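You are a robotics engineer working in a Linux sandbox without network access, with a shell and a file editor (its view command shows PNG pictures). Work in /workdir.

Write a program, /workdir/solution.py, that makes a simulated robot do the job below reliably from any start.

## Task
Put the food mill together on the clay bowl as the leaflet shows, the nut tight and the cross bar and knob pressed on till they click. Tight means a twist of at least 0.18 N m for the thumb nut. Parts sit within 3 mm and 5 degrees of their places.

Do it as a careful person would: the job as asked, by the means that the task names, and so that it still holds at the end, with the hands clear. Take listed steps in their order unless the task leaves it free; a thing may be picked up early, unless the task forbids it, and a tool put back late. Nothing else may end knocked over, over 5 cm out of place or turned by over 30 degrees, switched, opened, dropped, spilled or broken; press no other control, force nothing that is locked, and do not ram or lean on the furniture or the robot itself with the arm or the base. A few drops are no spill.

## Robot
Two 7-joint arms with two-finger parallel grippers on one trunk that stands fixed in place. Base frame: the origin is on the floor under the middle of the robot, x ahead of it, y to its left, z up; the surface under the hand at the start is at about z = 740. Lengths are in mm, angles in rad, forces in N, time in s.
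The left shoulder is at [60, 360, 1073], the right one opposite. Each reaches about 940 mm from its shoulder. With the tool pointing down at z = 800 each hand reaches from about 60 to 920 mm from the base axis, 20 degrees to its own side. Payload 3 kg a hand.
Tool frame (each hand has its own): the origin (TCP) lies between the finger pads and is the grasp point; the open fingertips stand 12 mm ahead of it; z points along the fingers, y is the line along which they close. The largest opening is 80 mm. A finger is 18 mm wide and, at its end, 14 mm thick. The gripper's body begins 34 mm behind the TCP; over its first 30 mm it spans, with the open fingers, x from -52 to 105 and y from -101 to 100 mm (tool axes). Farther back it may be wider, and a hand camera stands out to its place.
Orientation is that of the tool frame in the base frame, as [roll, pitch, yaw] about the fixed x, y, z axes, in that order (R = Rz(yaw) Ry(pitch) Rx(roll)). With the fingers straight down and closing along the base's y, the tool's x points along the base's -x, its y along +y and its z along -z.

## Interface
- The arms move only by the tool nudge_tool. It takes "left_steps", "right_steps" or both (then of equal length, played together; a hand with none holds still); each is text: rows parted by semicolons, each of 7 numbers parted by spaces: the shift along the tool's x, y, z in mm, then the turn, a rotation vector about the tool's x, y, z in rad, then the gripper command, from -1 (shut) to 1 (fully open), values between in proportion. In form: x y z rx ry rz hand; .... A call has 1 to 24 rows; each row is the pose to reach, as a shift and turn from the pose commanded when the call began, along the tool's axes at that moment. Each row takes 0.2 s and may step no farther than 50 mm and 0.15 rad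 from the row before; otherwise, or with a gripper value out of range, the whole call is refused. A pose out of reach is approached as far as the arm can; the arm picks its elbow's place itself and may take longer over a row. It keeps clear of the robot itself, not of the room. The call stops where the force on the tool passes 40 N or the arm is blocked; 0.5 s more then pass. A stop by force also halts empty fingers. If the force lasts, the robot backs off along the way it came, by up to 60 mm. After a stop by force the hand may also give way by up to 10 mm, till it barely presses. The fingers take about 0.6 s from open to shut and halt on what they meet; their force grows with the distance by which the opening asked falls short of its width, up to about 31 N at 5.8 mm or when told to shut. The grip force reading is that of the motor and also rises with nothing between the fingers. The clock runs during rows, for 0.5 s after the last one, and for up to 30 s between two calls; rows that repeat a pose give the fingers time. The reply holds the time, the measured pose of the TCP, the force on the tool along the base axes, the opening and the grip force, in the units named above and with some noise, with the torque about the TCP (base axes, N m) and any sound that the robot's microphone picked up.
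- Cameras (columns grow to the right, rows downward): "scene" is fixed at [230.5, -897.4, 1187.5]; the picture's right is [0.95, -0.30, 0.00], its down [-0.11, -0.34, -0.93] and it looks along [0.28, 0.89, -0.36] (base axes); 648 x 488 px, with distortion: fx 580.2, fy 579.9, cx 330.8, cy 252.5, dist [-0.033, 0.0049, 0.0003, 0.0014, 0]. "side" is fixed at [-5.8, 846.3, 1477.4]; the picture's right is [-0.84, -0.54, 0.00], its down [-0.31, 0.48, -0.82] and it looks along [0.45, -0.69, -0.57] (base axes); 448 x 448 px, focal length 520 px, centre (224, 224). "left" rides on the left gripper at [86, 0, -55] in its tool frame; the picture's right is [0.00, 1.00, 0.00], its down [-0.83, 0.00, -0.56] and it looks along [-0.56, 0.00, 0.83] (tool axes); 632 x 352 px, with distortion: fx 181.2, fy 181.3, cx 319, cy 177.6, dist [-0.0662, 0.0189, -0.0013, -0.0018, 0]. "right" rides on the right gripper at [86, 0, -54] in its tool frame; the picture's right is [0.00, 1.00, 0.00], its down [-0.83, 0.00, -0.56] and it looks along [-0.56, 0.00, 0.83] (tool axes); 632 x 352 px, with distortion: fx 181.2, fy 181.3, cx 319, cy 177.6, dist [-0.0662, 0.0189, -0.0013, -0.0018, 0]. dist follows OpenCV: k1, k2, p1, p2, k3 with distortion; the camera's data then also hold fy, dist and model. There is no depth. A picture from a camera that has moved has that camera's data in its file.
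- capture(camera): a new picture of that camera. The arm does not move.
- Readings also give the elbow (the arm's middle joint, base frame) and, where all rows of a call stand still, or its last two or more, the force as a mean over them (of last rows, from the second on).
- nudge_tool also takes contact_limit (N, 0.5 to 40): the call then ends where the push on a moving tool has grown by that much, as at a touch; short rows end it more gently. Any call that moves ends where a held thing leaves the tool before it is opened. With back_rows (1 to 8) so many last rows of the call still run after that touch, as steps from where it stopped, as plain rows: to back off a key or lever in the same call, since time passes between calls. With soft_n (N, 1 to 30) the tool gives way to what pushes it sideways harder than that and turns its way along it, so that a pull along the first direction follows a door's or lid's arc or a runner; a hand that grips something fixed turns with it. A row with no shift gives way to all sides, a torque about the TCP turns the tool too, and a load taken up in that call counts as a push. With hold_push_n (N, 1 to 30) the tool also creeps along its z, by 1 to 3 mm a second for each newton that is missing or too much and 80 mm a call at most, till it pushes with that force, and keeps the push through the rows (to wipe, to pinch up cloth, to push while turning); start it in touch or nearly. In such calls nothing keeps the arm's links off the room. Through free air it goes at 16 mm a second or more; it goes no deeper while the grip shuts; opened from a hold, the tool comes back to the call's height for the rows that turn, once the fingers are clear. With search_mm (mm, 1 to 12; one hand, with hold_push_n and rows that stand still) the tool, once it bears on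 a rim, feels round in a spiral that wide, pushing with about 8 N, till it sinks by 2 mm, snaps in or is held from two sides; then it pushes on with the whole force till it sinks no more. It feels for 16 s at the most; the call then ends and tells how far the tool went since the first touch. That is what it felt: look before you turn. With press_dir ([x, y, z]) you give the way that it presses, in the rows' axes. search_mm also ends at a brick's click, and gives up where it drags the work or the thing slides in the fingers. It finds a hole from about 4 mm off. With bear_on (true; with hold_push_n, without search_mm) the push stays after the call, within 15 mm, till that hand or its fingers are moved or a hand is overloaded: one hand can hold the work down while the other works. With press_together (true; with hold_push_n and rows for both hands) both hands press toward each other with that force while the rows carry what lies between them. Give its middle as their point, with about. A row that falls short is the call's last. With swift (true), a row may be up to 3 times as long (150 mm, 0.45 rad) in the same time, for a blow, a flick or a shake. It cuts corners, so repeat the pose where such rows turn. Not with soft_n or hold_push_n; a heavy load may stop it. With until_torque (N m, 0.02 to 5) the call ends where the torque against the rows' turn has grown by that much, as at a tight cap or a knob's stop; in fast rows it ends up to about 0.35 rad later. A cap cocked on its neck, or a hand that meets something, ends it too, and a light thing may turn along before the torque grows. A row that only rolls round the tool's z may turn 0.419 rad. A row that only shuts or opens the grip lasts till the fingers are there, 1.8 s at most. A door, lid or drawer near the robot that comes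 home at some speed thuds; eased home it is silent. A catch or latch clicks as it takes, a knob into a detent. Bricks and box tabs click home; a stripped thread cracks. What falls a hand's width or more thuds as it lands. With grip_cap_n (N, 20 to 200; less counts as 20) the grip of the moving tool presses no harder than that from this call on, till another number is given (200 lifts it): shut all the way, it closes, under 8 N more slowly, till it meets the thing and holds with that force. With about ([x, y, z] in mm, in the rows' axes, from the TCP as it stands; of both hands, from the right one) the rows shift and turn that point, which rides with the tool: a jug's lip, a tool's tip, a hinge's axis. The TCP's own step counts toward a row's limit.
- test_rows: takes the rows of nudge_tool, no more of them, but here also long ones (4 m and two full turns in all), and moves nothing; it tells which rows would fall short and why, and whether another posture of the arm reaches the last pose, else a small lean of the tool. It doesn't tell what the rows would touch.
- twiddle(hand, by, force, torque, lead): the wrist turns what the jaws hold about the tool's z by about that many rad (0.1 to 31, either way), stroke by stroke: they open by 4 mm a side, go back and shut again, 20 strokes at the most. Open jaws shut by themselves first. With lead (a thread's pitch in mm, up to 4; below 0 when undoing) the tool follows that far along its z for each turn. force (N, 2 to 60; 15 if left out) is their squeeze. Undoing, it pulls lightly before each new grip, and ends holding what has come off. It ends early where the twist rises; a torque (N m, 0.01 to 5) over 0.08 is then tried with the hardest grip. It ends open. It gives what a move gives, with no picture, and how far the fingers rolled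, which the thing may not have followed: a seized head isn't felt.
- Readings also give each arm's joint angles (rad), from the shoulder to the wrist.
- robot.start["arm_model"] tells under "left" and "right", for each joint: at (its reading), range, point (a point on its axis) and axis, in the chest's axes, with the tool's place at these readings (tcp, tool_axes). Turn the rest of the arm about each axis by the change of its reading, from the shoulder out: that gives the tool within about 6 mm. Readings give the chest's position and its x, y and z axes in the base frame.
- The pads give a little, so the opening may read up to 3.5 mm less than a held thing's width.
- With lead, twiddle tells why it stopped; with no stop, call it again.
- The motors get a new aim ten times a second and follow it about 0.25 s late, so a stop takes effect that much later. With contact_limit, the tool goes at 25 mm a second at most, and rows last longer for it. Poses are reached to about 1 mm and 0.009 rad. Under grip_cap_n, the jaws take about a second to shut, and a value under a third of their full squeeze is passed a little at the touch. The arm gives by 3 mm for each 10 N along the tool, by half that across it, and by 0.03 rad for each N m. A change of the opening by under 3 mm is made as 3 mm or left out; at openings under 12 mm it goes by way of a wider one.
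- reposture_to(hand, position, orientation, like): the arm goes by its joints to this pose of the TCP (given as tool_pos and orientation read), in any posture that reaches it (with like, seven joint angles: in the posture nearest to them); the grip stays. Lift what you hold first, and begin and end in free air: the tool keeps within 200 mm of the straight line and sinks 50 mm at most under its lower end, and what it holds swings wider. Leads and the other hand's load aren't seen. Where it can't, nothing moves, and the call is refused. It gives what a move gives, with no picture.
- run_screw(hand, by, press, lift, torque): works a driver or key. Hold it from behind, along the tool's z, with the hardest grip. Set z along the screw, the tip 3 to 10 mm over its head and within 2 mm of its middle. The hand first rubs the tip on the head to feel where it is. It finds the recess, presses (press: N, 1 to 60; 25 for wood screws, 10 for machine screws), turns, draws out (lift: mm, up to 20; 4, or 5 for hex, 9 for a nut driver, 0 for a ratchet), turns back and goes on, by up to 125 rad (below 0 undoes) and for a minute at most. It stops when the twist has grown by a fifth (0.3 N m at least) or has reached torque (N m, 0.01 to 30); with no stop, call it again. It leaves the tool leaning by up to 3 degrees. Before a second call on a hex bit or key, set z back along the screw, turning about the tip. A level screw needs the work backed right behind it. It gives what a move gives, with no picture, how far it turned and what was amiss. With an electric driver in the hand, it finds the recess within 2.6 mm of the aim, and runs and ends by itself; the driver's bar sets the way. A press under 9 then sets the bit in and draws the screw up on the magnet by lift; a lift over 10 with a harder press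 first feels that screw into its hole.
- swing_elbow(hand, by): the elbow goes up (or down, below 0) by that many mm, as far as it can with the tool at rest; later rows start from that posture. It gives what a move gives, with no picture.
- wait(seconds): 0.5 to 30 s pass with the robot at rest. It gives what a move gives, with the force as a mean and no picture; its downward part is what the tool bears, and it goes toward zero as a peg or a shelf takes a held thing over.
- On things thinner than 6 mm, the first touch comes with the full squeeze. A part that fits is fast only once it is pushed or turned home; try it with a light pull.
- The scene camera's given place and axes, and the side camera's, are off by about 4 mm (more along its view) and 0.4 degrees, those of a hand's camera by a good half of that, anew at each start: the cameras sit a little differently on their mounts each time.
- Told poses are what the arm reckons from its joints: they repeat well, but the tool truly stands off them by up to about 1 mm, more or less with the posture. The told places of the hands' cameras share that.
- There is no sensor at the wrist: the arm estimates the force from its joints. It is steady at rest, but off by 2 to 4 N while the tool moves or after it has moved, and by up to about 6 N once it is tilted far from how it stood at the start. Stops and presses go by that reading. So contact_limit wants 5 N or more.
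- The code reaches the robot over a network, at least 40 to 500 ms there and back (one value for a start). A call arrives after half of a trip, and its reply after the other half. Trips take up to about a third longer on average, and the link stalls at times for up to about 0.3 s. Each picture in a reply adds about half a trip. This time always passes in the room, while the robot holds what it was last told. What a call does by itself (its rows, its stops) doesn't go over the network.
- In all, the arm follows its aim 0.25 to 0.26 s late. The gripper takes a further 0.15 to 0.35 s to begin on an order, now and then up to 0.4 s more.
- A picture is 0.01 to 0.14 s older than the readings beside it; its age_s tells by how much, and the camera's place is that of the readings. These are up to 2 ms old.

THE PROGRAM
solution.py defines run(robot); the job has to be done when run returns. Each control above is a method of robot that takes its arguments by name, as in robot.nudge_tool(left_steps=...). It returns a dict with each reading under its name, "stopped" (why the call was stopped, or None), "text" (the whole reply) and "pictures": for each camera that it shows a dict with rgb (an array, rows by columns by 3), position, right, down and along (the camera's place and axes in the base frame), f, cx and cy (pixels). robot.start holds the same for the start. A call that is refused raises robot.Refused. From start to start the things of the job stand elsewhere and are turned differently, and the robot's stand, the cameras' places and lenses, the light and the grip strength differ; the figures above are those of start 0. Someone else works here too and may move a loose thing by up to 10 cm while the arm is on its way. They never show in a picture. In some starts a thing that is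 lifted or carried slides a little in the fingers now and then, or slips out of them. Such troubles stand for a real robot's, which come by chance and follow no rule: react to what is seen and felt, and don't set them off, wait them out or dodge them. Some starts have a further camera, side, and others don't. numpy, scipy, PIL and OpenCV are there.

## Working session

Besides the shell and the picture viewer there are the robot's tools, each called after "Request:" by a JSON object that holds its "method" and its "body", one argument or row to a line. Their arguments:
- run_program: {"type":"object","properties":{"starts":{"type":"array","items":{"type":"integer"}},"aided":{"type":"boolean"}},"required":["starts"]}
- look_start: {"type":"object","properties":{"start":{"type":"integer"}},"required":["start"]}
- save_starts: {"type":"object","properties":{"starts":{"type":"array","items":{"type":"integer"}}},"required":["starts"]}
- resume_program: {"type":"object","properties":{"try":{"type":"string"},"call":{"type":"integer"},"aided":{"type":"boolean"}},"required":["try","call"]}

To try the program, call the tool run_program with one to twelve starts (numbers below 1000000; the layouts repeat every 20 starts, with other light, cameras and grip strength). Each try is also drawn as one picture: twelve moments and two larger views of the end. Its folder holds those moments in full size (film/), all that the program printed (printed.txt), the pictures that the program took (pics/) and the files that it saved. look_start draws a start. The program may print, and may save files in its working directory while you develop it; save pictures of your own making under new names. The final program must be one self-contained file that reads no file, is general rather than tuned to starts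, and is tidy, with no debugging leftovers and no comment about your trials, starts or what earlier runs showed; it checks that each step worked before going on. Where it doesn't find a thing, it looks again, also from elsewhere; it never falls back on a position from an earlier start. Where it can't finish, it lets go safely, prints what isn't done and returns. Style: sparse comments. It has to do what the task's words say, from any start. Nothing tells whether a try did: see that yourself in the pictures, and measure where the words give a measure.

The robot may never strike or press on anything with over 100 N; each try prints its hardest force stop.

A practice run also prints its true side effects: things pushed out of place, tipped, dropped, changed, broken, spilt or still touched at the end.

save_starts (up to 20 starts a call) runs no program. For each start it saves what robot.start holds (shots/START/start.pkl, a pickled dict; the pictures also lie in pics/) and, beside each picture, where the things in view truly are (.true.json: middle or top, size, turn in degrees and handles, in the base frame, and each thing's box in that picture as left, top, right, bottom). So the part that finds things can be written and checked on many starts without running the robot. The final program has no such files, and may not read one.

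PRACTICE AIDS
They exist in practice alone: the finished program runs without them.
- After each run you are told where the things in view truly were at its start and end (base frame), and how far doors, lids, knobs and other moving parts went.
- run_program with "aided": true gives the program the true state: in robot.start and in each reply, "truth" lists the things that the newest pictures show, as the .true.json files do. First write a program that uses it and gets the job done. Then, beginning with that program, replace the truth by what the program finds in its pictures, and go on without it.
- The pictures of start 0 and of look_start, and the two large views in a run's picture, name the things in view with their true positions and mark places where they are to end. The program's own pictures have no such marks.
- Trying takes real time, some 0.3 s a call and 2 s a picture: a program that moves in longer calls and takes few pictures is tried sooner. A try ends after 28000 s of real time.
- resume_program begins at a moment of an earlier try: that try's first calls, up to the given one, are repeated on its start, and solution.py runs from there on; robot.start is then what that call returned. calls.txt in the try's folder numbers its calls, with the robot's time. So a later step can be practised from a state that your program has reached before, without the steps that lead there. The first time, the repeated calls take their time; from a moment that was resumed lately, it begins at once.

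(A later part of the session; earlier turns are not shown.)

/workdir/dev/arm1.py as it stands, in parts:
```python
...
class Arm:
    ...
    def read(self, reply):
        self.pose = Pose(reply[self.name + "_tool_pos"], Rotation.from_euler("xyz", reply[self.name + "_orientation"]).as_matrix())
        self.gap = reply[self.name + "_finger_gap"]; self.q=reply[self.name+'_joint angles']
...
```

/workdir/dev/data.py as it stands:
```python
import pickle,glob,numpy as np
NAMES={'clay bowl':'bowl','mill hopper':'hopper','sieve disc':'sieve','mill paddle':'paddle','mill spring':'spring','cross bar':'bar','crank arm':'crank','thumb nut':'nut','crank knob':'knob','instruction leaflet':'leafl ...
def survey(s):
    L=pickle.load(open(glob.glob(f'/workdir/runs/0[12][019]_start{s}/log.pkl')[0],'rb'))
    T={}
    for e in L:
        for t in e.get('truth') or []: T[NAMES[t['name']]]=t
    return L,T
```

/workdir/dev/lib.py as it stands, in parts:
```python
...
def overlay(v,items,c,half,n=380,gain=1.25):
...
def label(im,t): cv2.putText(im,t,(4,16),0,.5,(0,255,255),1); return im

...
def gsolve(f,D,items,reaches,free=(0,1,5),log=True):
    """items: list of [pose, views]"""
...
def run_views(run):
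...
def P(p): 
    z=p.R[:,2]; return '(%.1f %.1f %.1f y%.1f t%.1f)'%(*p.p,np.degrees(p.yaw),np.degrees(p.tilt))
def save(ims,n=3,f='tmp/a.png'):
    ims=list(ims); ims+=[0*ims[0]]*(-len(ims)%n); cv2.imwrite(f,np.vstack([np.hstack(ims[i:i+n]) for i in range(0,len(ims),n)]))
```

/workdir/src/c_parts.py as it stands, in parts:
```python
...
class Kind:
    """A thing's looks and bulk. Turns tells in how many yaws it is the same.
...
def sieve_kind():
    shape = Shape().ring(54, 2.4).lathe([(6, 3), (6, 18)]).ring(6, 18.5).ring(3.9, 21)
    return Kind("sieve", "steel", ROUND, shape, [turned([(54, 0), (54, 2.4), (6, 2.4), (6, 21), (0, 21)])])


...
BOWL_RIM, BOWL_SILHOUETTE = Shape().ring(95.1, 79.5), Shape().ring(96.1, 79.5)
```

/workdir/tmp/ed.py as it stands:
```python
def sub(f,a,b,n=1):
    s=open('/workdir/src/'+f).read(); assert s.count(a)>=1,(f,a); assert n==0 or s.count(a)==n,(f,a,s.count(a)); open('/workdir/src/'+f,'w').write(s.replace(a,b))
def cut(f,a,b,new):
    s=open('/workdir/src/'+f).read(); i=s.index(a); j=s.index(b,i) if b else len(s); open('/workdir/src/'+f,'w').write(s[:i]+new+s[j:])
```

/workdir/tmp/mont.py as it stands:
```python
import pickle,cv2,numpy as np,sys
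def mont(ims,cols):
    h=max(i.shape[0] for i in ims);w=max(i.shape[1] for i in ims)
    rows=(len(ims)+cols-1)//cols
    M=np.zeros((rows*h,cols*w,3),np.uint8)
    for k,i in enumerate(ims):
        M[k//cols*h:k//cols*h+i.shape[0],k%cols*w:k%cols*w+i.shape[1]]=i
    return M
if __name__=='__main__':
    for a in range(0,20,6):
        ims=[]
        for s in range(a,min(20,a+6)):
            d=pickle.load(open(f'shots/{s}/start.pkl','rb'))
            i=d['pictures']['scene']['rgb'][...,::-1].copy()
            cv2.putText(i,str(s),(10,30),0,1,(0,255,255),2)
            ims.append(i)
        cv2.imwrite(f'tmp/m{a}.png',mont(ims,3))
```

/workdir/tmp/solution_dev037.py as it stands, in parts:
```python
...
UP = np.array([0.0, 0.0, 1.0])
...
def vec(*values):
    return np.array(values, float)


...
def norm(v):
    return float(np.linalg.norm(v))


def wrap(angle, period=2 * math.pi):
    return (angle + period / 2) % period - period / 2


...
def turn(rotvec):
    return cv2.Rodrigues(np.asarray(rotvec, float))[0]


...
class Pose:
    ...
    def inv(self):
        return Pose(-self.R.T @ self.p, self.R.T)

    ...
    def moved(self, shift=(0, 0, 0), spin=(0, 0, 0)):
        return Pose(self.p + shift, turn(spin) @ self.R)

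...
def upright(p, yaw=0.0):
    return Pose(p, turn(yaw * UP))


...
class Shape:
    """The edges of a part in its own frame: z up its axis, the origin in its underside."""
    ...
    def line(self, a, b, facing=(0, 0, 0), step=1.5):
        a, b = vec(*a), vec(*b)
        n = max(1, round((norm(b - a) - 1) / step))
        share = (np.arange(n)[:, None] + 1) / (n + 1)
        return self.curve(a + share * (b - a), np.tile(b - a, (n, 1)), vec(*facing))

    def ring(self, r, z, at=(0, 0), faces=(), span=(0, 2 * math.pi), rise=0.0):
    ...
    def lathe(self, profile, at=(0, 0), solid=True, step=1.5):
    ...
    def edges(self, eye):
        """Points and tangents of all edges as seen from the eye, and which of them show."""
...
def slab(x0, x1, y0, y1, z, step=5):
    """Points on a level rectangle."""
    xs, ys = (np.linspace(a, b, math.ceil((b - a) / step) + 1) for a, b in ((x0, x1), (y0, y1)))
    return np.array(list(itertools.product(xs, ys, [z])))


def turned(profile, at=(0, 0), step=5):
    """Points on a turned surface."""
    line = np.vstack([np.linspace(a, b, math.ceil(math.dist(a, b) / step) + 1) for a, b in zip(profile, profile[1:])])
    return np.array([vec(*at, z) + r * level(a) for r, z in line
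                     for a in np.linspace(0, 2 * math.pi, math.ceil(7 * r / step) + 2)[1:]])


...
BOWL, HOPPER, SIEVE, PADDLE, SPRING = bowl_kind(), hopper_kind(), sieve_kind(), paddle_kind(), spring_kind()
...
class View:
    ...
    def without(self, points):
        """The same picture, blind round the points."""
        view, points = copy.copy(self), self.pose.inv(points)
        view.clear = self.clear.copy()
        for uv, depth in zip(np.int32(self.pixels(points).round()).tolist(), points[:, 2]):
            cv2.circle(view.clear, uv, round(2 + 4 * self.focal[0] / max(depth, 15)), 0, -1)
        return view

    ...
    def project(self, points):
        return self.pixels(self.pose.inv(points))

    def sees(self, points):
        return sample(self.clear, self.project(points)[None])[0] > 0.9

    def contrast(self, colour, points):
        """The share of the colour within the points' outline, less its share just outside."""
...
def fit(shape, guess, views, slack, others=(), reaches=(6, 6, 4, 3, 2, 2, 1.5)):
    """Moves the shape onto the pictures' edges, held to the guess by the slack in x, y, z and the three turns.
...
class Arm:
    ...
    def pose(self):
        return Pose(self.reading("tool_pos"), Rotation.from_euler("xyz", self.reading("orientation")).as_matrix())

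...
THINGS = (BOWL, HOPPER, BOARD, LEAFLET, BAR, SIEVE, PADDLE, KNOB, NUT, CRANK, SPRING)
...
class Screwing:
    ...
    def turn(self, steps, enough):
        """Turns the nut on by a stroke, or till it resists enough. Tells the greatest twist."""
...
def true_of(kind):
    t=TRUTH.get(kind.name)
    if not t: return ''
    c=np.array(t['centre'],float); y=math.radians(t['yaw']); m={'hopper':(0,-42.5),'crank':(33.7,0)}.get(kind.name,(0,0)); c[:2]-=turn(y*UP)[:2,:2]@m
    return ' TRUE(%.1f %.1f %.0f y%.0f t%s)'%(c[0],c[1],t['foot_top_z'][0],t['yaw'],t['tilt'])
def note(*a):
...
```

```bash
cd /workdir && cat src/c_parts.py src/b_shape.py
```

```text
# ---------------------------------------------------------------- the things

ROUND = 24
STANDING, LYING, INVERTED = range(3)
CRANK_PIN = 68.0
WALL_LEAN = 0.405


class Kind:
    """A thing's looks and bulk. Turns tells in how many yaws it is the same.

    Falls tells which way is down when it lies, and when it is upside down; heights, on what it may rest.
    """

    def __init__(self, name, colour, turns, shape, bulk, patch=None, heights=(0, 7), falls=(),
                 slack=(5, 5, 2, 0.01, 0.01, 0.1), crisp=1.0):
        self.name, self.colour, self.turns, self.shape, self.bulk = name, colour, turns, shape, np.vstack(bulk)
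        self.patch, self.heights = self.bulk if patch is None else patch, heights
        self.slack, self.crisp = slack, crisp
        self.middle = (self.bulk.min(0) + self.bulk.max(0)) / 2
        self.rests = [self.resting(vec(*down)) for down in (-UP, *falls)]

    def resting(self, down):
        pose = Pose(R=turn(unit(np.cross(UP, down) + (1e-6, 0, 0)) * math.acos(-down[2])))
        return pose.moved(np.r_[-pose(self.middle)[:2], TABLE - self.lowest(pose)])

    def lowest(self, pose):
        return min(pose.p[2], pose(self.bulk)[:, 2].min())

    def posture(self, pose):
        return int(np.argmin([abs(rest.tilt - pose.tilt) for rest in self.rests]))

    def hover(self, pose):
        """How far the thing is above, or below, the nearest surface that it may rest on."""
        return min((self.lowest(pose) - TABLE - height for height in self.heights), key=abs)

    @functools.cache
    def template(self, rest):
        """The edges as seen from above, spots of the thing's colour, and a halo round them."""
        patch = rest(self.patch)
        points, tangents, shown = self.shape.edges(rest.inv(patch.mean(0) + 3000 * UP))
        picked = np.flatnonzero(shown)[::max(1, shown.sum() // 45)]
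        tops = {tuple(cell): point for point in patch[patch[:, 2].argsort()] for cell in [(point[:2] / 4).round()]}
        tops = np.array([tops[cell] for cell in sorted(tops)])
        corners = cv2.convexHull(np.float32(tops[:, :2]))[:, 0]
        outline = np.vstack([np.linspace(a, b, math.ceil(math.dist(a, b) / 2), endpoint=False)
                             for a, b in zip(corners, np.roll(corners, -1, 0))])
        outward = unit(np.roll(outline, 2, 0) - np.roll(outline, -2, 0)) @ [[0, 1], [-1, 0]]
        halo = (outline + 7 * outward)[::max(1, len(outline) // 16)]
        nearest = np.linalg.norm(halo[:, None] - tops[:, :2], axis=2).argmin(1)
        spots = np.vstack([np.random.default_rng(0).permutation(some)[:14] for some in (tops, patch)])
        spots -= 2 * unit(spots - patch.mean(0))
        return rest(points[picked]), tangents[picked] @ rest.R.T, spots, np.c_[halo, tops[nearest, 2]]

    def yaws(self, rest):
        turns = 1 if self.posture(rest) == LYING else self.turns
        if turns == ROUND:
            return [0.0]
        span = 2 * math.pi / turns
        return np.linspace(0, span, math.ceil(span * np.linalg.norm(self.bulk, axis=1).max() / 7), endpoint=False)


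def bowl_kind():
    shape = Shape().ring(95.1, 79.5).ring(89.1, 79.5)
    return Kind("bowl", "clay", ROUND, shape, [turned([(50, 0), (80, 35), (95, 70), (95, 81), (89, 81)])],
                turned([(0, 8), (45, 8), (75, 38), (92, 80)]), heights=(0,))


def hopper_kind():
    shape = Shape().ring(82.4, 69.4).ring(48, 2.7)
    shape.wells.append((82.4, 86.5, 69.4))
    handle = slab(-11, 11, -190, -99, 66)
    bulk = [turned([(48, 2), (56, 2), (82.4, 64), (86.5, 69.4), (82.4, 69.4)]), slab(-5, 5, -99, -86, 69),
            handle + 8 * UP, handle - 2 * UP, handle - 12 * UP]
    for k in (-1, 1):
        shape.ring(86.5, 69.4, span=(k * 0.16, k * (math.pi - 0.16))[::k])
        shape.line((k * 103.3, -11.4, 69.4), (k * 103.3, 11.4, 69.4)).lathe([(3.5, 70), (3.5, 79)], (k * 95, 0))
        shape.line((k * 10.5, -108, 66), (k * 10.5, -180, 66), step=4)
        for y in (-11.4, 11.4):
            shape.line((k * 87, y, 69.4), (k * 103.3, y, 69.4))
        bulk += [slab(-8, 8, -11.4, 11.4, 69.4) + (k * 95, 0, 0), turned([(3.5, 72), (3.5, 81)], (k * 95, 0))]
    bulk += [upright((0, 0, 0), math.radians(a))(slab(68, 105, -7, 7, z)) for a in (-30, 90, 210) for z in (18, 32)]
    return Kind("hopper", "green", 1, shape, bulk, handle, heights=(0,))


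def sieve_kind():
    shape = Shape().ring(54, 2.4).lathe([(6, 3), (6, 18)]).ring(6, 18.5).ring(3.9, 21)
    return Kind("sieve", "steel", ROUND, shape, [turned([(54, 0), (54, 2.4), (6, 2.4), (6, 21), (0, 21)])])


def paddle_kind():
    shape = Shape().lathe([(12.7, 12), (12.7, 26)]).ring(12.7, 27).lathe([(6, 26), (6, 74)]).ring(6, 74)
    shape.outline(box(-4.15, 4.15, -4.15, 4.15), 81.3).lathe([(3, 81), (3, 91)]).ring(1.9, 92)
    bulk = [turned([(12.7, 0), (12.7, 27), (6, 27), (6, 80), (3, 81), (3, 92)], step=4)]
    for start in (0, math.pi):
        shape.ring(50, 2.1, span=(start, start + 2), rise=16.8)
        for a, z in ((start, 2.1), (start + 2, 18.9)):
            shape.line(15 * level(a) + z * UP, 49 * level(a) + z * UP)
        bulk += [[r * level(start + a) + (2.1 + 8.4 * a) * UP for r in range(15, 51, 5) for a in np.linspace(0, 2, r // 2)]]
    return Kind("paddle", "steel", 2, shape, bulk, falls=[(-0.824, 0.37, 0.429)])


def spring_kind():
    shape = Shape().lathe([(9.5, 1), (9.5, 34)]).ring(9.5, 33.5).ring(9.5, 1)
    return Kind("spring", "coil", ROUND, shape, [turned([(9.7, 0), (9.7, 35), (7.5, 35)], step=3)],
                falls=[(0, -1, 0)], slack=(0.4, 0.4, 0.1, 0.003, 0.003, 0.01), crisp=0.1)


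def bar_kind():
    shape = Shape().plate(box(-103.4, 103.4, -12, 12), 0, 8, step=3)
    shape.ring(4.25, 8, (95, 0)).ring(4.25, 8, (-95, 0)).ring(6.8, 8)
    return Kind("bar", "green", 2, shape, [slab(-104, 104, -12, 12, z, 4) for z in (0, 8)], heights=(0, 15))


def crank_kind():
    pin = (CRANK_PIN, 0)
    shape = Shape().outline(box(-4.8, 4.8, -4.8, 4.8), 7.5).lathe([(4, 8), (4, 24)], pin).ring(4, 24.5, pin)
    shape.ring(2.5, 26, pin).line((-11, -5, 7.5), (-11, 5, 7.5)).line((78, -3, 7.5), (78, 3, 7.5))
    for k in (-1, 1):
        shape.line((-5, k * 10.6, 7.5), (73, k * 7.9, 7.5)).line((-5, k * 10.6, 0), (73, k * 7.9, 0), (0, k, 0))
    shape.plates.append((np.array([(-10, -10.5), (77, -7.6), (77, 7.6), (-10, 10.5)]), 7.5))
    bulk = [slab(-11, 78, -9, 9, z, 4) for z in (0, 7.5)] + [turned([(4, 10), (4, 26)], pin, step=3)]
    return Kind("crank", "steel", 1, shape, bulk, heights=(0, 7, 15))


def nut_kind():
    profile = [(7.5, 0), (7.5, 4), (12.8, 4), (12.8, 15)]
    shape = Shape().lathe(profile).ring(12.8, 15).ring(3.25, 15).ring(12.8, 4).ring(7.5, 0).ring(3.25, 0)
    return Kind("nut", "brass", ROUND, shape, [turned([(4, 0), *profile, (4, 15)], step=3)], falls=[(0, -1, 0), UP])


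def knob_kind():
    profile = [(11.7, 0), (11.8, 18.1), (15.6, 24), (15.6, 32.8), (14.6, 35), (12.8, 37.1)]
    return Kind("knob", "green", ROUND, Shape().rounded(profile), [turned(profile + [(0, 38)], step=3)],
                falls=[(0, -0.987, -0.16), UP])


def board_kind():
    shape = Shape().outline(box(-135, 135, -75, 75), 7, step=8)
    top = slab(-135, 135, -75, 75, 7)
    bulk = [top, turned([(6, 7), (6, 17), (0, 17)], (100, -41))]
    for x in (-85, -35, 40):
        shape.line((x - 4, -66, 15), (x - 4, 66, 15), step=8).line((x + 4, -66, 15), (x + 4, 66, 15), step=8)
        bulk.append(slab(x - 4, x + 4, -71, 71, 15))
    return Kind("board", "wood", 1, shape, bulk, top, heights=(0,))


def leaflet_kind():
    lean = Pose((0, -96.5, 3), turn([1.05, 0, 0]))
    shape = Shape().line((-210, -96.5, 3), (210, -96.5, 3), step=10)
    for x in (-210, 210):
        shape.line(lean((x, 0, 0)), lean((x, 130, 0)), step=10)
    bulk = [lean(slab(-211, 211, 0, 303, 0, 8)), slab(-211, 211, -96, 96, 4, 12)]
    return Kind("leaflet", "steel", 1, shape, bulk, lean(slab(-210, 210, 0, 40, 0)), heights=(0,))


BOWL, HOPPER, SIEVE, PADDLE, SPRING = bowl_kind(), hopper_kind(), sieve_kind(), paddle_kind(), spring_kind()
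BAR, CRANK, NUT, KNOB, BOARD, LEAFLET = bar_kind(), crank_kind(), nut_kind(), knob_kind(), board_kind(), leaflet_kind()
BOWL_RIM, BOWL_SILHOUETTE = Shape().ring(95.1, 79.5), Shape().ring(96.1, 79.5)


# ---------------------------------------------------------------- edge models

class Shape:
    """The edges of a part in its own frame: z up its axis, the origin in its underside."""

    def __init__(self):
        self.points, self.tangents, self.facing, self.averted = np.zeros((4, 0, 3))
        self.bands = np.zeros((0, 5))
        self.discs = np.zeros((0, 4))
        self.plates = []
        self.wells = []

    def curve(self, points, tangents, facing=0.0, averted=0.0):
        """An edge that shows where one face looks at the eye and the other away from it."""
        self.points = np.vstack([self.points, points])
        self.tangents = np.vstack([self.tangents, unit(tangents)])
        self.facing = np.vstack([self.facing, facing * np.ones_like(points)])
        self.averted = np.vstack([self.averted, averted * np.ones_like(points)])
        return self

    def line(self, a, b, facing=(0, 0, 0), step=1.5):
        a, b = vec(*a), vec(*b)
        n = max(1, round((norm(b - a) - 1) / step))
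        share = (np.arange(n)[:, None] + 1) / (n + 1)
        return self.curve(a + share * (b - a), np.tile(b - a, (n, 1)), vec(*facing))

    def ring(self, r, z, at=(0, 0), faces=(), span=(0, 2 * math.pi), rise=0.0):
        n = max(4, int(np.clip(4 * round(r), 20, 140) * (span[1] - span[0]) / 2 / math.pi))
        share = (np.arange(n) + 0.5) / n
        a = span[0] + share * (span[1] - span[0])
        radial = np.c_[np.cos(a), np.sin(a), np.zeros(n)]
        along = np.cross(UP, radial) * r * (span[1] - span[0]) + rise * UP
        normals = [out * radial + up * UP for out, up in faces]
        return self.curve(vec(*at, z) + r * radial + np.outer(share * rise, UP), along, *normals)

    def lathe(self, profile, at=(0, 0), solid=True, step=1.5):
        for (r0, z0), (r1, z1) in zip(profile, profile[1:]):
            if z1 > z0:
                n = max(1, round((z1 - z0) / step))
                share = (np.arange(n) + 0.5) / n
                rows = np.c_[np.tile(at, (n, 1)), r0 + share * (r1 - r0), z0 + share * (z1 - z0)]
                self.bands = np.vstack([self.bands, np.c_[rows, np.full(n, (r1 - r0) / (z1 - z0))]])
                if solid:
                    self.discs = np.vstack([self.discs, rows, [*at, r0, z0], [*at, r1, z1]])
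        return self

    def rounded(self, profile):
        """A turned body of which nothing but the outline shows."""
        faces = [(0, -1)] + [(z1 - z0, r0 - r1) for (r0, z0), (r1, z1) in zip(profile, profile[1:])] + [(0, 1)]
        for (r, z), below, above in zip(profile, faces, faces[1:]):
            if below[0] * above[1] > below[1] * above[0]:
                self.ring(r, z, faces=(below, above)).ring(r, z, faces=(above, below))
        return self.lathe(profile)

    def outline(self, corners, z, step=1.5):
        for a, b in zip(corners, corners[1:] + corners[:1]):
            self.line((*a, z), (*b, z), step=step)
        return self

    def plate(self, corners, z0, z1, step=1.5):
        """A convex plate; its corners run anticlockwise."""
        self.outline(corners, z1, step)
        for a, b in zip(corners, corners[1:] + corners[:1]):
            self.line((*a, z0), (*b, z0), unit(vec(b[1] - a[1], a[0] - b[0], 0)), step)
        self.plates.append((np.array(corners, float), z1))
        return self

    def hides(self, points, eye):
        rays = eye - points
        rise = np.where(np.abs(rays[:, 2]) < 1e-3, 1e-3, rays[:, 2])

        def crossing(z):
            share = (z - points[:, 2, None]) / rise[:, None]
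            between = (share * np.abs(rise[:, None]) > 0.4) & (share < 1)
            return points[:, None, :2] + share[..., None] * rays[:, None, :2], between

        xy, between = crossing(self.discs[:, 3])
        hidden = (between & (((xy - self.discs[:, :2]) ** 2).sum(2) < (self.discs[:, 2] - 0.25) ** 2)).any(1)
        for corners, z in self.plates:
            xy, between = crossing(z)
            side, off = unit(np.roll(corners, -1, 0) - corners), xy - corners
            hidden |= between[:, 0] & (side[:, 0] * off[..., 1] - side[:, 1] * off[..., 0] > -0.3).all(1)
        for r_in, r_out, z in self.wells:
            xy, between = crossing(z)
            inside = np.hypot(points[:, 0], points[:, 1]) < r_in
            reach = np.linalg.norm(xy[:, 0], axis=1)
            hidden |= between[:, 0] & np.where(inside, reach > r_in - 1, reach < r_out + 1)
        return hidden

    def edges(self, eye):
        """Points and tangents of all edges as seen from the eye, and which of them show."""
        at, r, z, slope = self.bands[:, :2], *self.bands[:, 2:].T
        to_eye = eye[:2] - at
        cosine = (r + slope * (eye[2] - z)) / np.maximum(np.linalg.norm(to_eye, axis=1), 1e-6)
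        points, tangents = [self.points], [self.tangents]
        shown = [(((eye - self.points) * self.facing).sum(1) >= 0) & (((eye - self.points) * self.averted).sum(1) <= 0)]
        for side in (-1, 1):
            a = np.arctan2(to_eye[:, 1], to_eye[:, 0]) + side * np.arccos(np.clip(cosine, -1, 1))
            points.append(np.c_[at[:, 0] + r * np.cos(a), at[:, 1] + r * np.sin(a), z])
            tangents.append(unit(np.cross(np.c_[np.cos(a), np.sin(a), -slope], eye - points[-1])))
            shown.append(np.abs(cosine) < 0.98)
        points = np.vstack(points)
        return points, np.vstack(tangents), np.hstack(shown) & ~self.hides(points, eye)


def box(x0, x1, y0, y1):
    return [(x0, y0), (x1, y0), (x1, y1), (x0, y1)]


def slab(x0, x1, y0, y1, z, step=5):
    """Points on a level rectangle."""
    xs, ys = (np.linspace(a, b, math.ceil((b - a) / step) + 1) for a, b in ((x0, x1), (y0, y1)))
    return np.array(list(itertools.product(xs, ys, [z])))


def turned(profile, at=(0, 0), step=5):
    """Points on a turned surface."""
    line = np.vstack([np.linspace(a, b, math.ceil(math.dist(a, b) / step) + 1) for a, b in zip(profile, profile[1:])])
    return np.array([vec(*at, z) + r * level(a) for r, z in line
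                     for a in np.linspace(0, 2 * math.pi, math.ceil(7 * r / step) + 2)[1:]])
```

```bash
cd /workdir && cat > tmp/v1.py <<'EOF'
exec(open('/workdir/dev/lib.py').read())
R={e['n']:e for e in run_views('038_start54')}
print(list(R))
def hop(t):
    y=math.radians(t['yaw']); c=np.array(t['centre'][:2],float)-turn(y*UP)[:2,:2]@(0,-42.5); return upright((*c,t['foot_top_z'][0]+.5),y)
ims=[]
for n in (51,53,137,138,191,195):
    if n not in R: n=min(R,key=lambda k:abs(k-n))
    e=R[n]; p=hop(e['T']['hopper']); im=np.clip(e['v'].rgb[...,::-1]*1.3,0,255).astype(np.uint8).copy()
    Pt,T,ok=HOPPER.shape.edges(p.inv(e['v'].pose.p)); Pt=p(Pt[ok])
    for a,b in e['v'].project(Pt[np.linalg.norm((Pt-p.p)[:,:2],axis=1)>87]): cv2.circle(im,(int(a),int(b)),0,(0,0,255),-1)
    ims.append(label(im,str(n)))
save(ims,2)
EOF
python3 tmp/v1.py
```

```text
[3, 5, 7, 9, 11, 13, 15, 17, 19, 21, 25, 27, 29, 38, 40, 42, 51, 53, 58, 60, 62, 73, 75, 77, 83, 85, 87, 95, 97, 99, 107, 109, 112, 114, 116, 123, 125, 127, 136, 138, 141, 143, 145, 152, 154, 156, 163, 165, 167, 175, 177, 180, 182, 184, 191, 193, 195, 227, 229, 234, 236, 238, 246, 248, 250, 258, 260, 264, 266, 268, 277, 279, 281, 290, 292, 516, 518, 521, 523, 525, 534, 536, 538, 548, 550, 554, 556, 558]
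```

View /workdir/tmp/a.png

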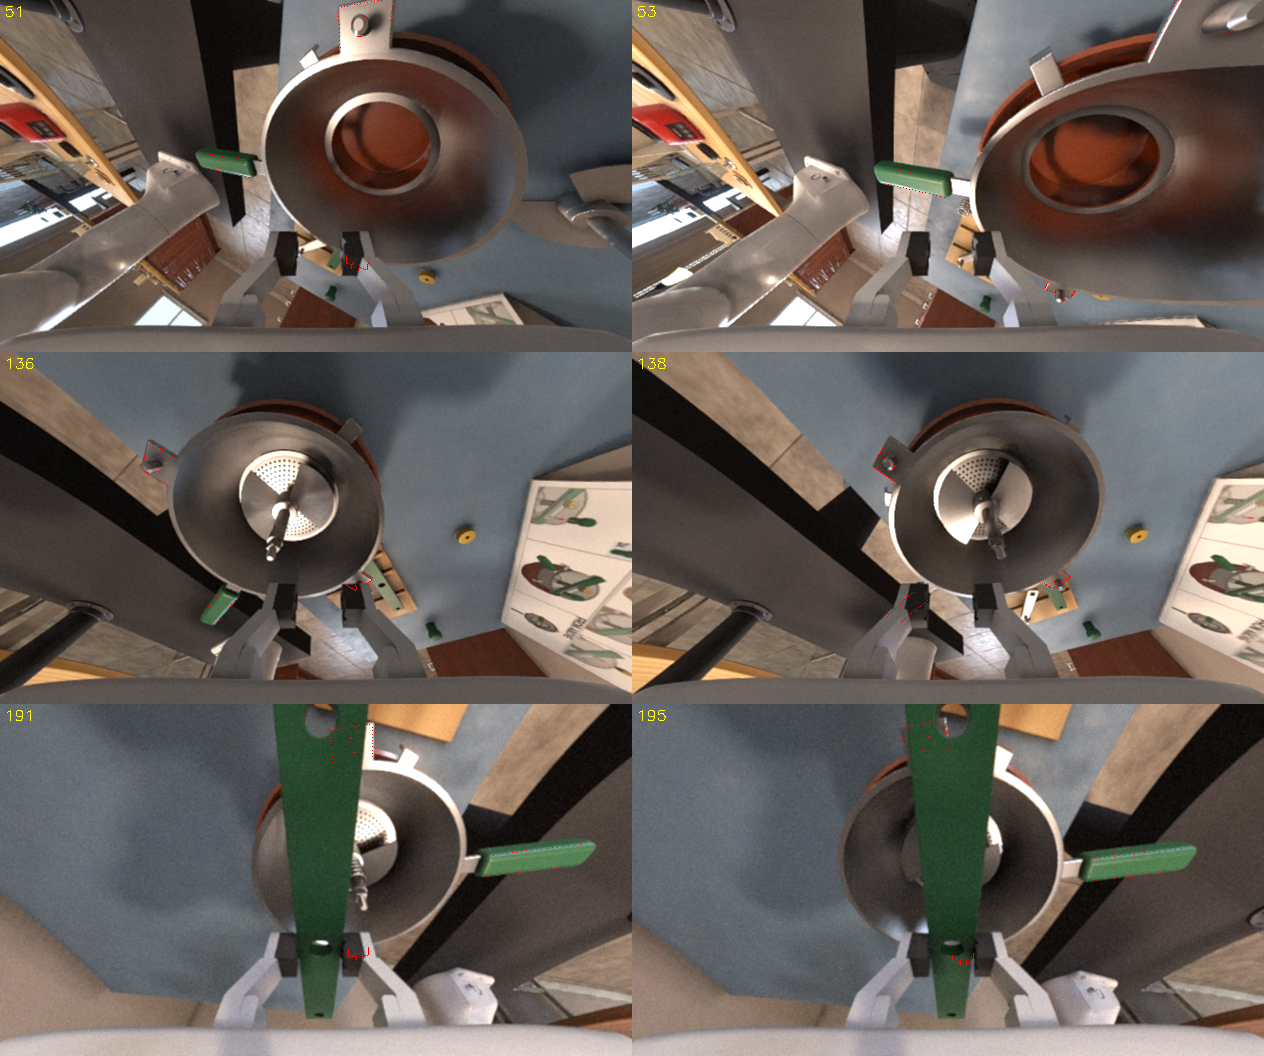

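```bash
cd /workdir && cat > tmp/v2.py <<'EOF'
exec(open('/workdir/dev/lib.py').read())
def hop(t):
    y=math.radians(t['yaw']); c=np.array(t['centre'][:2],float)-turn(y*UP)[:2,:2]@(0,-42.5); return upright((*c,t['foot_top_z'][0]+.5),y)
items=[]
for run in ('038_start54','038_start52','038_start58','037_start45','037_start48','037_start43'):
    R=run_views(run)
    E=[e for e in R if 'hopper' in e['T'] and e['T']['hopper']['foot_top_z'][0]==791 and e['load'] is None and e['T'].get('bar',{}).get('foot_top_z',[0])[0]<800 and norm((e['p']-hop(e['T']['hopper']).p)[:2])<150]
    V=[e['v'] for e in E[1:8]]; p=hop(E[3]['T']['hopper'])
    s,q=fit(HOPPER.shape,p,V,(2,2,1,.004,.004,.03),reaches=(3,2,2,1.5)); print(run,len(V),P(p),P(q),round(s,2)); items.append([q,V])
def f(w,z0,z1,y0,y1,tw,tz):
    sh=Shape()
    for k in (-1,1):
        sh.line((k*w,-110,z1),(k*w,-180,z1),(-k,0,0),step=4).line((k*w,-110,z0),(k*w,-180,z0),(k,0,0),step=4)
        sh.line((k*tw,-88,tz),(k*tw,-99,tz))
    sh.line((-7,y1,z1),(7,y1,z1),(0,1,0)).line((-7,y0,z0),(7,y0,z0),(0,1,0))
    return sh
D=dict(w=10.5,z0=60,z1=72,y0=-101,y1=-188,tw=7,tz=67)
for r in ((6,4),(3,2),(2,2)): gsolve(f,D,items,r,free=())
sh=f(**D); ims=[]
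for q,V in items:
    for v in V:
        if v.sees(q(vec(0,-145,66))[None])[0] and len(ims)<12 and np.random.rand()<.5: ims.append(overlay(v,[(sh,q)],q(vec(0,-138,66)),70,300))
save(ims,4)
EOF
python3 tmp/v2.py
```

```text
038_start54 7 (454.9 -4.5 791.5 y-70.0 t0.0) (455.2 -3.9 792.0 y-70.2 t0.1) 0.48
038_start52 7 (550.5 130.0 791.5 y-90.0 t0.0) (551.1 130.3 791.9 y-90.2 t0.2) 0.49
038_start58 7 (494.6 219.4 791.5 y-73.0 t0.0) (494.1 219.9 791.7 y-73.5 t0.3) 0.53
037_start45 7 (573.8 89.7 791.5 y104.0 t0.0) (573.9 89.8 791.7 y103.9 t0.2) 0.47
037_start48 7 (578.8 38.7 791.5 y104.0 t0.0) (578.5 38.7 792.2 y103.9 t0.3) 0.42
037_start43 7 (699.9 130.7 791.5 y-74.0 t0.0) (700.2 131.3 792.1 y-73.9 t0.3) 0.51
{'w': 10.69, 'z0': 56.4, 'z1': 65.9, 'y0': -104.67, 'y1': -191.04, 'tw': 7.57, 'tz': 61.8} res 1.04
{'w': 10.49, 'z0': 54.78, 'z1': 65.25, 'y0': -105.7, 'y1': -192.6, 'tw': 7.52, 'tz': 61.66} res 0.45
{'w': 10.42, 'z0': 54.33, 'z1': 65.09, 'y0': -105.95, 'y1': -193.31, 'tw': 7.5, 'tz': 61.66} res 0.42
```

View /workdir/tmp/a.png

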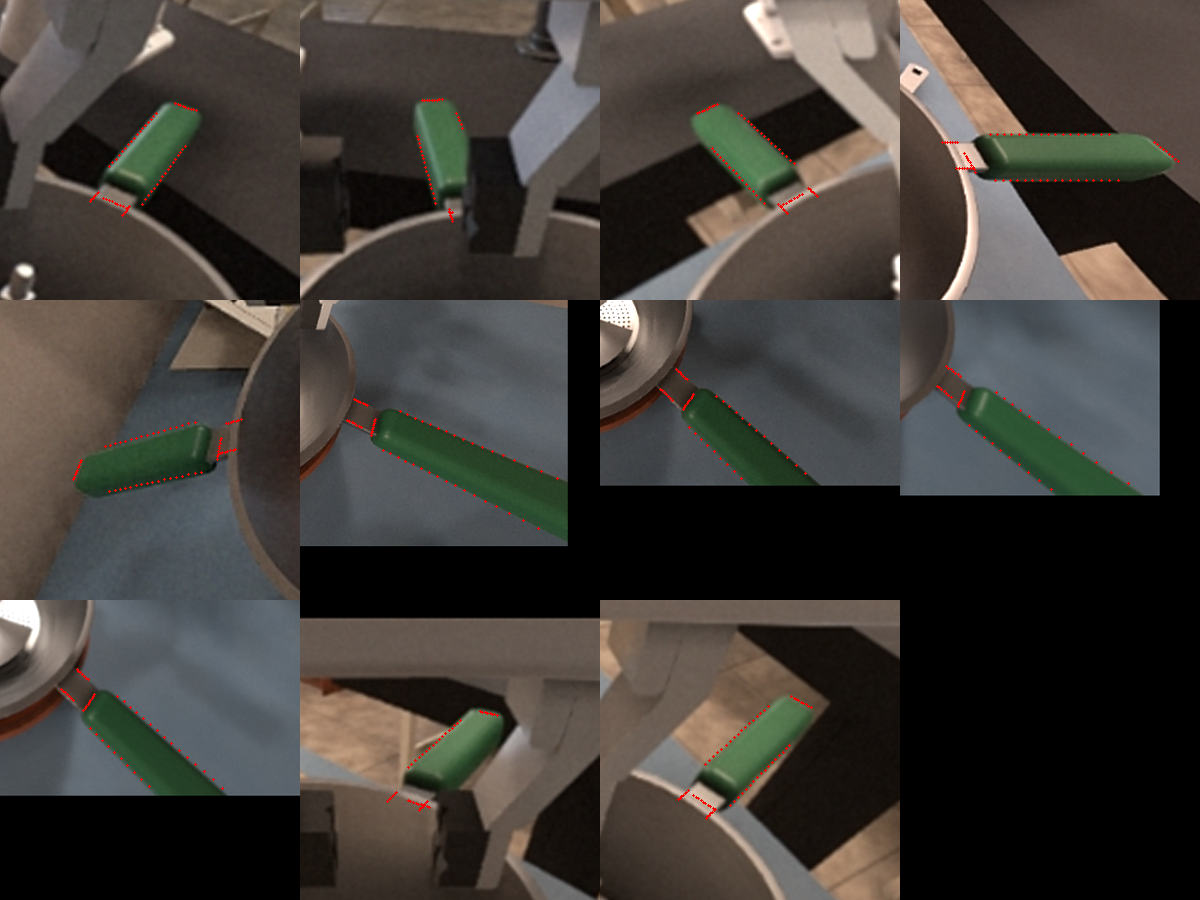

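```bash
cd /workdir && python3 - <<'EOF'
exec(open('tmp/ed.py').read())
cut('c_parts.py','def hopper_kind():','def sieve_kind():','''def hopper_marks():
    """The edges by which the hopper's yaw shows: its ears with their posts, and its handle."""
    shape = Shape()
    shape.wells.append((82.4, 86.5, 69.4))
    for k in (-1, 1):
        shape.line((k * 103.3, -11.4, 69.4), (k * 103.3, 11.4, 69.4)).lathe([(3.5, 70), (3.5, 79)], (k * 95, 0))
        for y in (-11.4, 11.4):
            shape.line((k * 87, y, 69.4), (k * 103.3, y, 69.4))
        shape.line((k * 7.5, -88, 61.7), (k * 7.5, -101, 61.7))
        for z, facing in ((65.1, -k), (54.3, k)):
            shape.line((k * 10.4, -110, z), (k * 10.4, -184, z), (facing, 0, 0), step=4)
    return shape


def hopper_kind():
    shape, handle = hopper_marks().ring(82.4, 69.4).ring(48, 2.7), slab(-11, 11, -193, -103, 61)
    bulk = [turned([(48, 2), (56, 2), (82.4, 64), (86.5, 69.4), (82.4, 69.4)]), slab(-7, 7, -103, -86, 63),
            handle + 7 * UP, handle - 8 * UP]
    for k in (-1, 1):
        shape.ring(86.5, 69.4, span=(k * 0.16, k * (math.pi - 0.16))[::k])
        bulk += [slab(-8, 8, -11.4, 11.4, 69.4) + (k * 95, 0, 0), turned([(3.5, 72), (3.5, 81)], (k * 95, 0))]
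    bulk += [upright((0, 0, 0), math.radians(a))(slab(68, 105, -7, 7, z)) for a in (-30, 90, 210) for z in (18, 32)]
    return Kind("hopper", "green", 1, shape, bulk, handle, heights=(0,))


''')
sub('c_parts.py','BOWL_RIM, BOWL_SILHOUETTE = Shape().ring(95.1, 79.5), Shape().ring(96.1, 79.5)','BOWL_RIM, BOWL_SILHOUETTE, HOPPER_MARKS = Shape().ring(95.1, 79.5), Shape().ring(96.1, 79.5), hopper_marks()')
EOF
cat > tmp/yawset.py <<'EOF'
exec(open('/workdir/dev/lib.py').read())
KINDS={k.name:k for k in THINGS}
def tp(name,t):
    y=math.radians(t['yaw']); m={'hopper':(0,-42.5),'crank':(33.7,0)}.get(name,(0,0)); c=np.array(t['centre'][:2],float)-turn(y*UP)[:2,:2]@m
    return upright((*c,t['foot_top_z'][0]+.5),y)
def cases(run):
    L=pickle.load(open(f'/workdir/runs/{run}/log.pkl','rb')); R={e['n']:e for e in run_views(run)}; pics=[]; T={}
    for e in L:
        if e['tag']=='pic': pics.append(R[e['n']]); T.update(R[e['n']]['T'])
        elif e['tag']=='note' and e['a'][0]!='hold':
            if pics and (e['a'][0]=='mill' or e['a'][:2]==['inspect','hopper']):
                V=[]
                for p in pics[-3:]:
                    v=p['v']
                    if p['load']: v=v.without((v.tool@Pose(*p['held']))(KINDS[p['load']].bulk))
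                    V.append(v)
                h=tp('hopper',T['hopper'])
                oth=[(KINDS[n].shape,tp(n,t)) for n,t in T.items() if n not in('hopper',pics[-1]['load']) and norm((tp(n,t).p-h.p)[:2])<80]
                yield e['n'],pics[-1]['load'],V,h,oth,(Pose(*e['a'][3]) if e['a'][0]=='mill' else Pose(*e['a'][5]))
            pics=[]
EOF
cat > tmp/v3.py <<'EOF'
exec(open('/workdir/tmp/yawset.py').read())
for run in sys.argv[1:]:
    print(run)
    for n,load,V,h,oth,old in cases(run):
        t0=time.time()
        s,p=fit(HOPPER.shape,h.moved((1,-1,0),.12*UP),V,(5,5,1,.004,.004,.001),oth); p=Pose(p.p,p.R@turn(-.12*UP))
        res=[]
        for a in np.arange(-.3,.31,.03):
            s,q=fit(HOPPER_MARKS,p@upright((0,0,0),a),V,(.01,.01,.01,1e-4,1e-4,.03),oth,(3,2))
            c=np.mean([v.contrast('green',q(HOPPER.patch[::7])) for v in V])
            res.append((s,c,math.degrees(wrap(q.yaw-h.yaw))))
        res=np.array(res); good=np.abs(res[:,2])<1.5
        g=res[good][res[good][:,0].argmax()] if good.any() else np.zeros(3); b=res[~good][res[~good][:,0].argmax()]
        sc=res[:,0]+.5*res[:,1]
        print('  #%d %-7s old %5.1f | true s%.2f c%.2f e%4.1f | false s%.2f c%.2f e%5.1f | margin %.2f  %.1fs'%(n,load,math.degrees(wrap(old.yaw-h.yaw)),*g,*b,sc[good].max(initial=0)-sc[~good].max(),time.time()-t0))
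EOF
python3 tmp/v3.py 038_start54 037_start48 038_start52 037_start43
```

```text
038_start54
  #53 None    old  -6.4 | true s0.55 c0.76 e-0.1 | false s0.14 c-0.27 e  9.0 | margin 0.60  0.2s
  #99 sieve   old  -5.1 | true s0.61 c0.32 e-0.1 | false s0.17 c0.03 e  3.9 | margin 0.57  0.2s
  #109 None    old  -5.4 | true s0.61 c0.41 e-0.1 | false s0.26 c0.43 e -1.5 | margin 0.34  0.2s
  #127 paddle  old  -6.9 | true s0.53 c0.86 e-0.1 | false s0.16 c0.26 e  2.7 | margin 0.62  0.2s
  #138 None    old  -7.6 | true s0.51 c0.39 e-0.0 | false s0.13 c0.25 e -2.8 | margin 0.45  0.2s
  #145 None    old  -8.7 | true s0.68 c0.59 e-0.2 | false s0.21 c0.42 e -2.4 | margin 0.55  0.3s
  #167 spring  old  -8.0 | true s0.41 c0.59 e-0.2 | false s0.09 c0.53 e -3.6 | margin 0.35  0.3s
  #177 None    old  -7.9 | true s0.39 c0.63 e-0.2 | false s0.11 c0.24 e  3.2 | margin 0.39  0.3s
  #195 bar     old  -7.9 | true s0.51 c0.59 e-0.1 | false s0.20 c0.36 e -3.2 | margin 0.40  0.3s
  #229 None    old  -9.6 | true s0.48 c0.69 e 0.3 | false s0.17 c-0.24 e-10.0 | margin 0.44  0.3s
  #250 crank   old  -9.4 | true s0.81 c0.79 e 0.2 | false s0.20 c0.41 e  1.7 | margin 0.80  0.4s
  #260 None    old  -8.1 | true s0.68 c0.82 e 0.2 | false s0.16 c-0.24 e  8.9 | margin 0.86  0.3s
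  #281 nut     old  -8.5 | true s0.47 c0.73 e 0.2 | false s0.23 c-0.27 e-10.1 | margin 0.36  0.4s
  #292 None    old  -8.0 | true s0.49 c0.83 e 0.1 | false s0.25 c-0.29 e -9.9 | margin 0.57  0.3s
  #518 None    old  -9.7 | true s0.44 c0.80 e 0.2 | false s0.30 c-0.37 e -9.7 | margin 0.58  0.3s
  #538 knob    old  -9.9 | true s0.33 c0.59 e 0.0 | false s0.23 c0.00 e -9.9 | margin 0.38  0.4s
  #550 None    old  -9.9 | true s0.37 c0.78 e 0.1 | false s0.27 c-0.09 e -9.8 | margin 0.39  0.3s
  #558 None    old  -9.8 | true s0.61 c0.81 e 0.1 | false s0.22 c-0.22 e -9.8 | margin 0.78  0.5s
037_start48
  #52 None    old   0.4 | true s0.55 c0.94 e-0.2 | false s0.11 c-0.23 e  8.7 | margin 0.80  0.2s
  #74 sieve   old  -0.9 | true s0.58 c0.76 e-0.6 | false s0.10 c0.42 e -2.4 | margin 0.66  0.3s
  #85 None    old  -0.8 | true s0.54 c0.66 e-0.6 | false s0.12 c-0.25 e-10.3 | margin 0.60  0.2s
  #105 paddle  old  -0.9 | true s0.53 c0.92 e-0.7 | false s0.11 c-0.28 e  8.4 | margin 0.83  0.3s
  #114 None    old  -0.8 | true s0.47 c0.86 e-0.6 | false s0.12 c-0.29 e -9.2 | margin 0.74  0.3s
  #125 None    old  -0.2 | true s0.56 c0.73 e-0.1 | false s0.13 c0.22 e -5.5 | margin 0.60  0.4s
  #141 None    old  -0.3 | true s0.51 c0.71 e-0.1 | false s0.14 c0.23 e -5.5 | margin 0.55  0.4s
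  #161 spring  old   0.1 | true s0.61 c0.89 e-0.2 | false s0.11 c-0.24 e -9.2 | margin 0.83  0.4s
  #173 None    old   0.1 | true s0.64 c0.87 e-0.2 | false s0.12 c-0.24 e -9.8 | margin 0.88  0.3s
  #192 bar     old   0.1 | true s0.71 c0.83 e-0.6 | false s0.12 c0.34 e  2.3 | margin 0.77  0.4s
  #204 None    old  -0.1 | true s0.74 c0.89 e 0.1 | false s0.12 c-0.26 e  9.1 | margin 0.78  0.3s
  #225 crank   old  -0.5 | true s0.70 c0.85 e-0.0 | false s0.12 c-0.26 e  8.8 | margin 0.89  0.4s
  #235 None    old  -0.7 | true s0.70 c0.91 e 0.1 | false s0.12 c-0.19 e -9.8 | margin 0.92  0.3s
  #258 nut     old   0.7 | true s0.62 c0.88 e 0.2 | false s0.08 c-0.28 e 10.2 | margin 0.82  0.4s
  #267 None    old   0.7 | true s0.60 c0.90 e 0.3 | false s0.10 c-0.23 e 10.1 | margin 0.91  0.3s
  #512 None    old   0.3 | true s0.55 c0.42 e 0.1 | false s0.15 c0.29 e -2.8 | margin 0.47  0.3s
  #533 knob    old  -0.7 | true s0.72 c0.82 e-0.5 | false s0.16 c-0.51 e -9.9 | margin 0.67  0.4s
  #547 None    old  -0.7 | true s0.72 c0.85 e-0.5 | false s0.13 c-0.45 e -8.7 | margin 0.88  0.3s
  #554 None    old  -0.7 | true s0.64 c0.88 e-0.5 | false s0.10 c-0.23 e-11.3 | margin 0.68  0.4s
  #570 None    old  -0.7 | true s0.66 c0.88 e-0.6 | false s0.10 c0.37 e  2.0 | margin 0.70  0.4s
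038_start52
  #51 None    old  -0.2 | true s0.62 c0.85 e-0.2 | false s0.17 c-0.27 e  9.0 | margin 0.79  0.1s
  #105 sieve   old  -0.2 | true s0.68 c0.83 e-0.1 | false s0.17 c0.43 e  2.1 | margin 0.72  0.2s
  #116 None    old  -0.1 | true s0.65 c0.37 e 0.0 | false s0.16 c0.26 e  1.7 | margin 0.54  0.2s
  #138 paddle  old  -0.3 | true s0.61 c0.83 e-0.3 | false s0.15 c0.46 e -2.2 | margin 0.64  0.2s
  #149 None    old  -0.2 | true s0.46 c0.78 e-0.1 | false s0.11 c0.14 e -3.5 | margin 0.55  0.2s
  #158 None    old  -0.2 | true s0.61 c0.73 e-0.1 | false s0.14 c0.22 e  3.8 | margin 0.74  0.3s
  #179 spring  old  -0.1 | true s0.49 c0.67 e 0.1 | false s0.13 c0.63 e -2.6 | margin 0.38  0.3s
  #192 None    old  -0.4 | true s0.50 c0.76 e-0.4 | false s0.15 c0.56 e -2.9 | margin 0.45  0.2s
  #256 bar     old  -0.3 | true s0.72 c0.76 e-0.0 | false s0.20 c0.40 e -2.2 | margin 0.70  0.3s
  #268 None    old  -0.1 | true s0.67 c0.85 e-0.3 | false s0.19 c0.45 e -2.1 | margin 0.67  0.2s
  #289 crank   old   0.3 | true s0.56 c0.67 e-0.3 | false s0.15 c0.27 e  4.1 | margin 0.57  0.3s
  #300 None    old  -0.2 | true s0.63 c0.89 e-0.3 | false s0.17 c0.16 e  4.5 | margin 0.76  0.3s
  #321 nut     old  -0.1 | true s0.60 c0.90 e-0.1 | false s0.14 c0.53 e -1.8 | margin 0.64  0.4s
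  #332 None    old  -0.1 | true s0.73 c0.94 e-0.2 | false s0.12 c-0.44 e  9.5 | margin 0.92  0.3s
  #576 None    old   0.4 | true s0.62 c0.72 e 0.5 | false s0.10 c-0.31 e 10.2 | margin 0.80  0.3s
  #596 knob    old   0.4 | true s0.51 c0.00 e 0.5 | false s0.13 c0.00 e  2.4 | margin 0.38  0.4s
  #608 None    old   0.2 | true s0.48 c0.71 e 0.3 | false s0.09 c-0.07 e  8.6 | margin 0.59  0.3s
  #617 None    old   0.2 | true s0.66 c0.83 e 0.3 | false s0.11 c0.26 e  3.8 | margin 0.84  0.4s
  #632 None    old  -0.5 | true s0.70 c0.82 e-0.4 | false s0.12 c0.25 e  3.3 | margin 0.81  0.4s
037_start43
  #51 None    old  -0.0 | true s0.59 c0.75 e 0.1 | false s0.17 c-0.14 e  8.8 | margin 0.75  0.1s
  #70 sieve   old   0.1 | true s0.71 c0.26 e 0.1 | false s0.17 c-0.05 e  4.0 | margin 0.68  0.2s
  #81 None    old   0.1 | true s0.61 c0.82 e 0.1 | false s0.14 c0.06 e -8.8 | margin 0.77  0.1s
  #100 paddle  old   0.1 | true s0.77 c0.88 e 0.2 | false s0.19 c0.46 e  2.8 | margin 0.79  0.2s
  #111 None    old   0.1 | true s0.72 c0.42 e 0.2 | false s0.17 c-0.11 e -8.6 | margin 0.71  0.2s
  #118 None    old   0.1 | true s0.66 c0.79 e 0.1 | false s0.13 c0.05 e -5.2 | margin 0.78  0.3s
  #140 spring  old   0.2 | true s0.65 c0.86 e 0.1 | false s0.14 c-0.28 e  9.2 | margin 0.76  0.3s
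  #152 None    old   0.3 | true s0.56 c0.84 e 0.1 | false s0.13 c0.20 e  3.9 | margin 0.70  0.2s
  #178 bar     old   0.3 | true s0.58 c0.84 e 0.0 | false s0.16 c-0.28 e  9.2 | margin 0.67  0.3s
  #193 None    old   0.3 | true s0.64 c0.88 e 0.7 | false s0.14 c-0.26 e 10.1 | margin 0.90  0.2s
  #214 crank   old  -1.0 | true s0.75 c0.82 e 0.6 | false s0.15 c-0.27 e  9.4 | margin 0.95  0.3s
  #225 None    old  -0.4 | true s0.81 c0.76 e 0.7 | false s0.13 c-0.18 e -8.3 | margin 0.96  0.3s
  #246 nut     old   0.6 | true s0.42 c0.00 e 0.3 | false s0.16 c0.00 e -1.7 | margin 0.26  0.4s
  #255 None    old   0.9 | true s0.47 c0.00 e 0.6 | false s0.19 c0.00 e -1.8 | margin 0.28  0.3s
  #493 None    old   0.1 | true s0.70 c0.82 e 0.2 | false s0.14 c-0.34 e -9.0 | margin 0.89  0.3s
  #513 knob    old   0.1 | true s0.40 c0.68 e-0.0 | false s0.19 c0.48 e -2.8 | margin 0.32  0.5s
  #526 None    old   0.8 | true s0.39 c0.63 e 0.5 | false s0.11 c0.61 e -2.9 | margin 0.29  0.3s
  #535 None    old  -0.2 | true s0.59 c0.90 e-0.1 | false s0.11 c0.23 e  3.5 | margin 0.81  0.5s
  #551 None    old   0.2 | true s0.61 c0.89 e 0.3 | false s0.11 c0.24 e  3.9 | margin 0.82  0.5s
```

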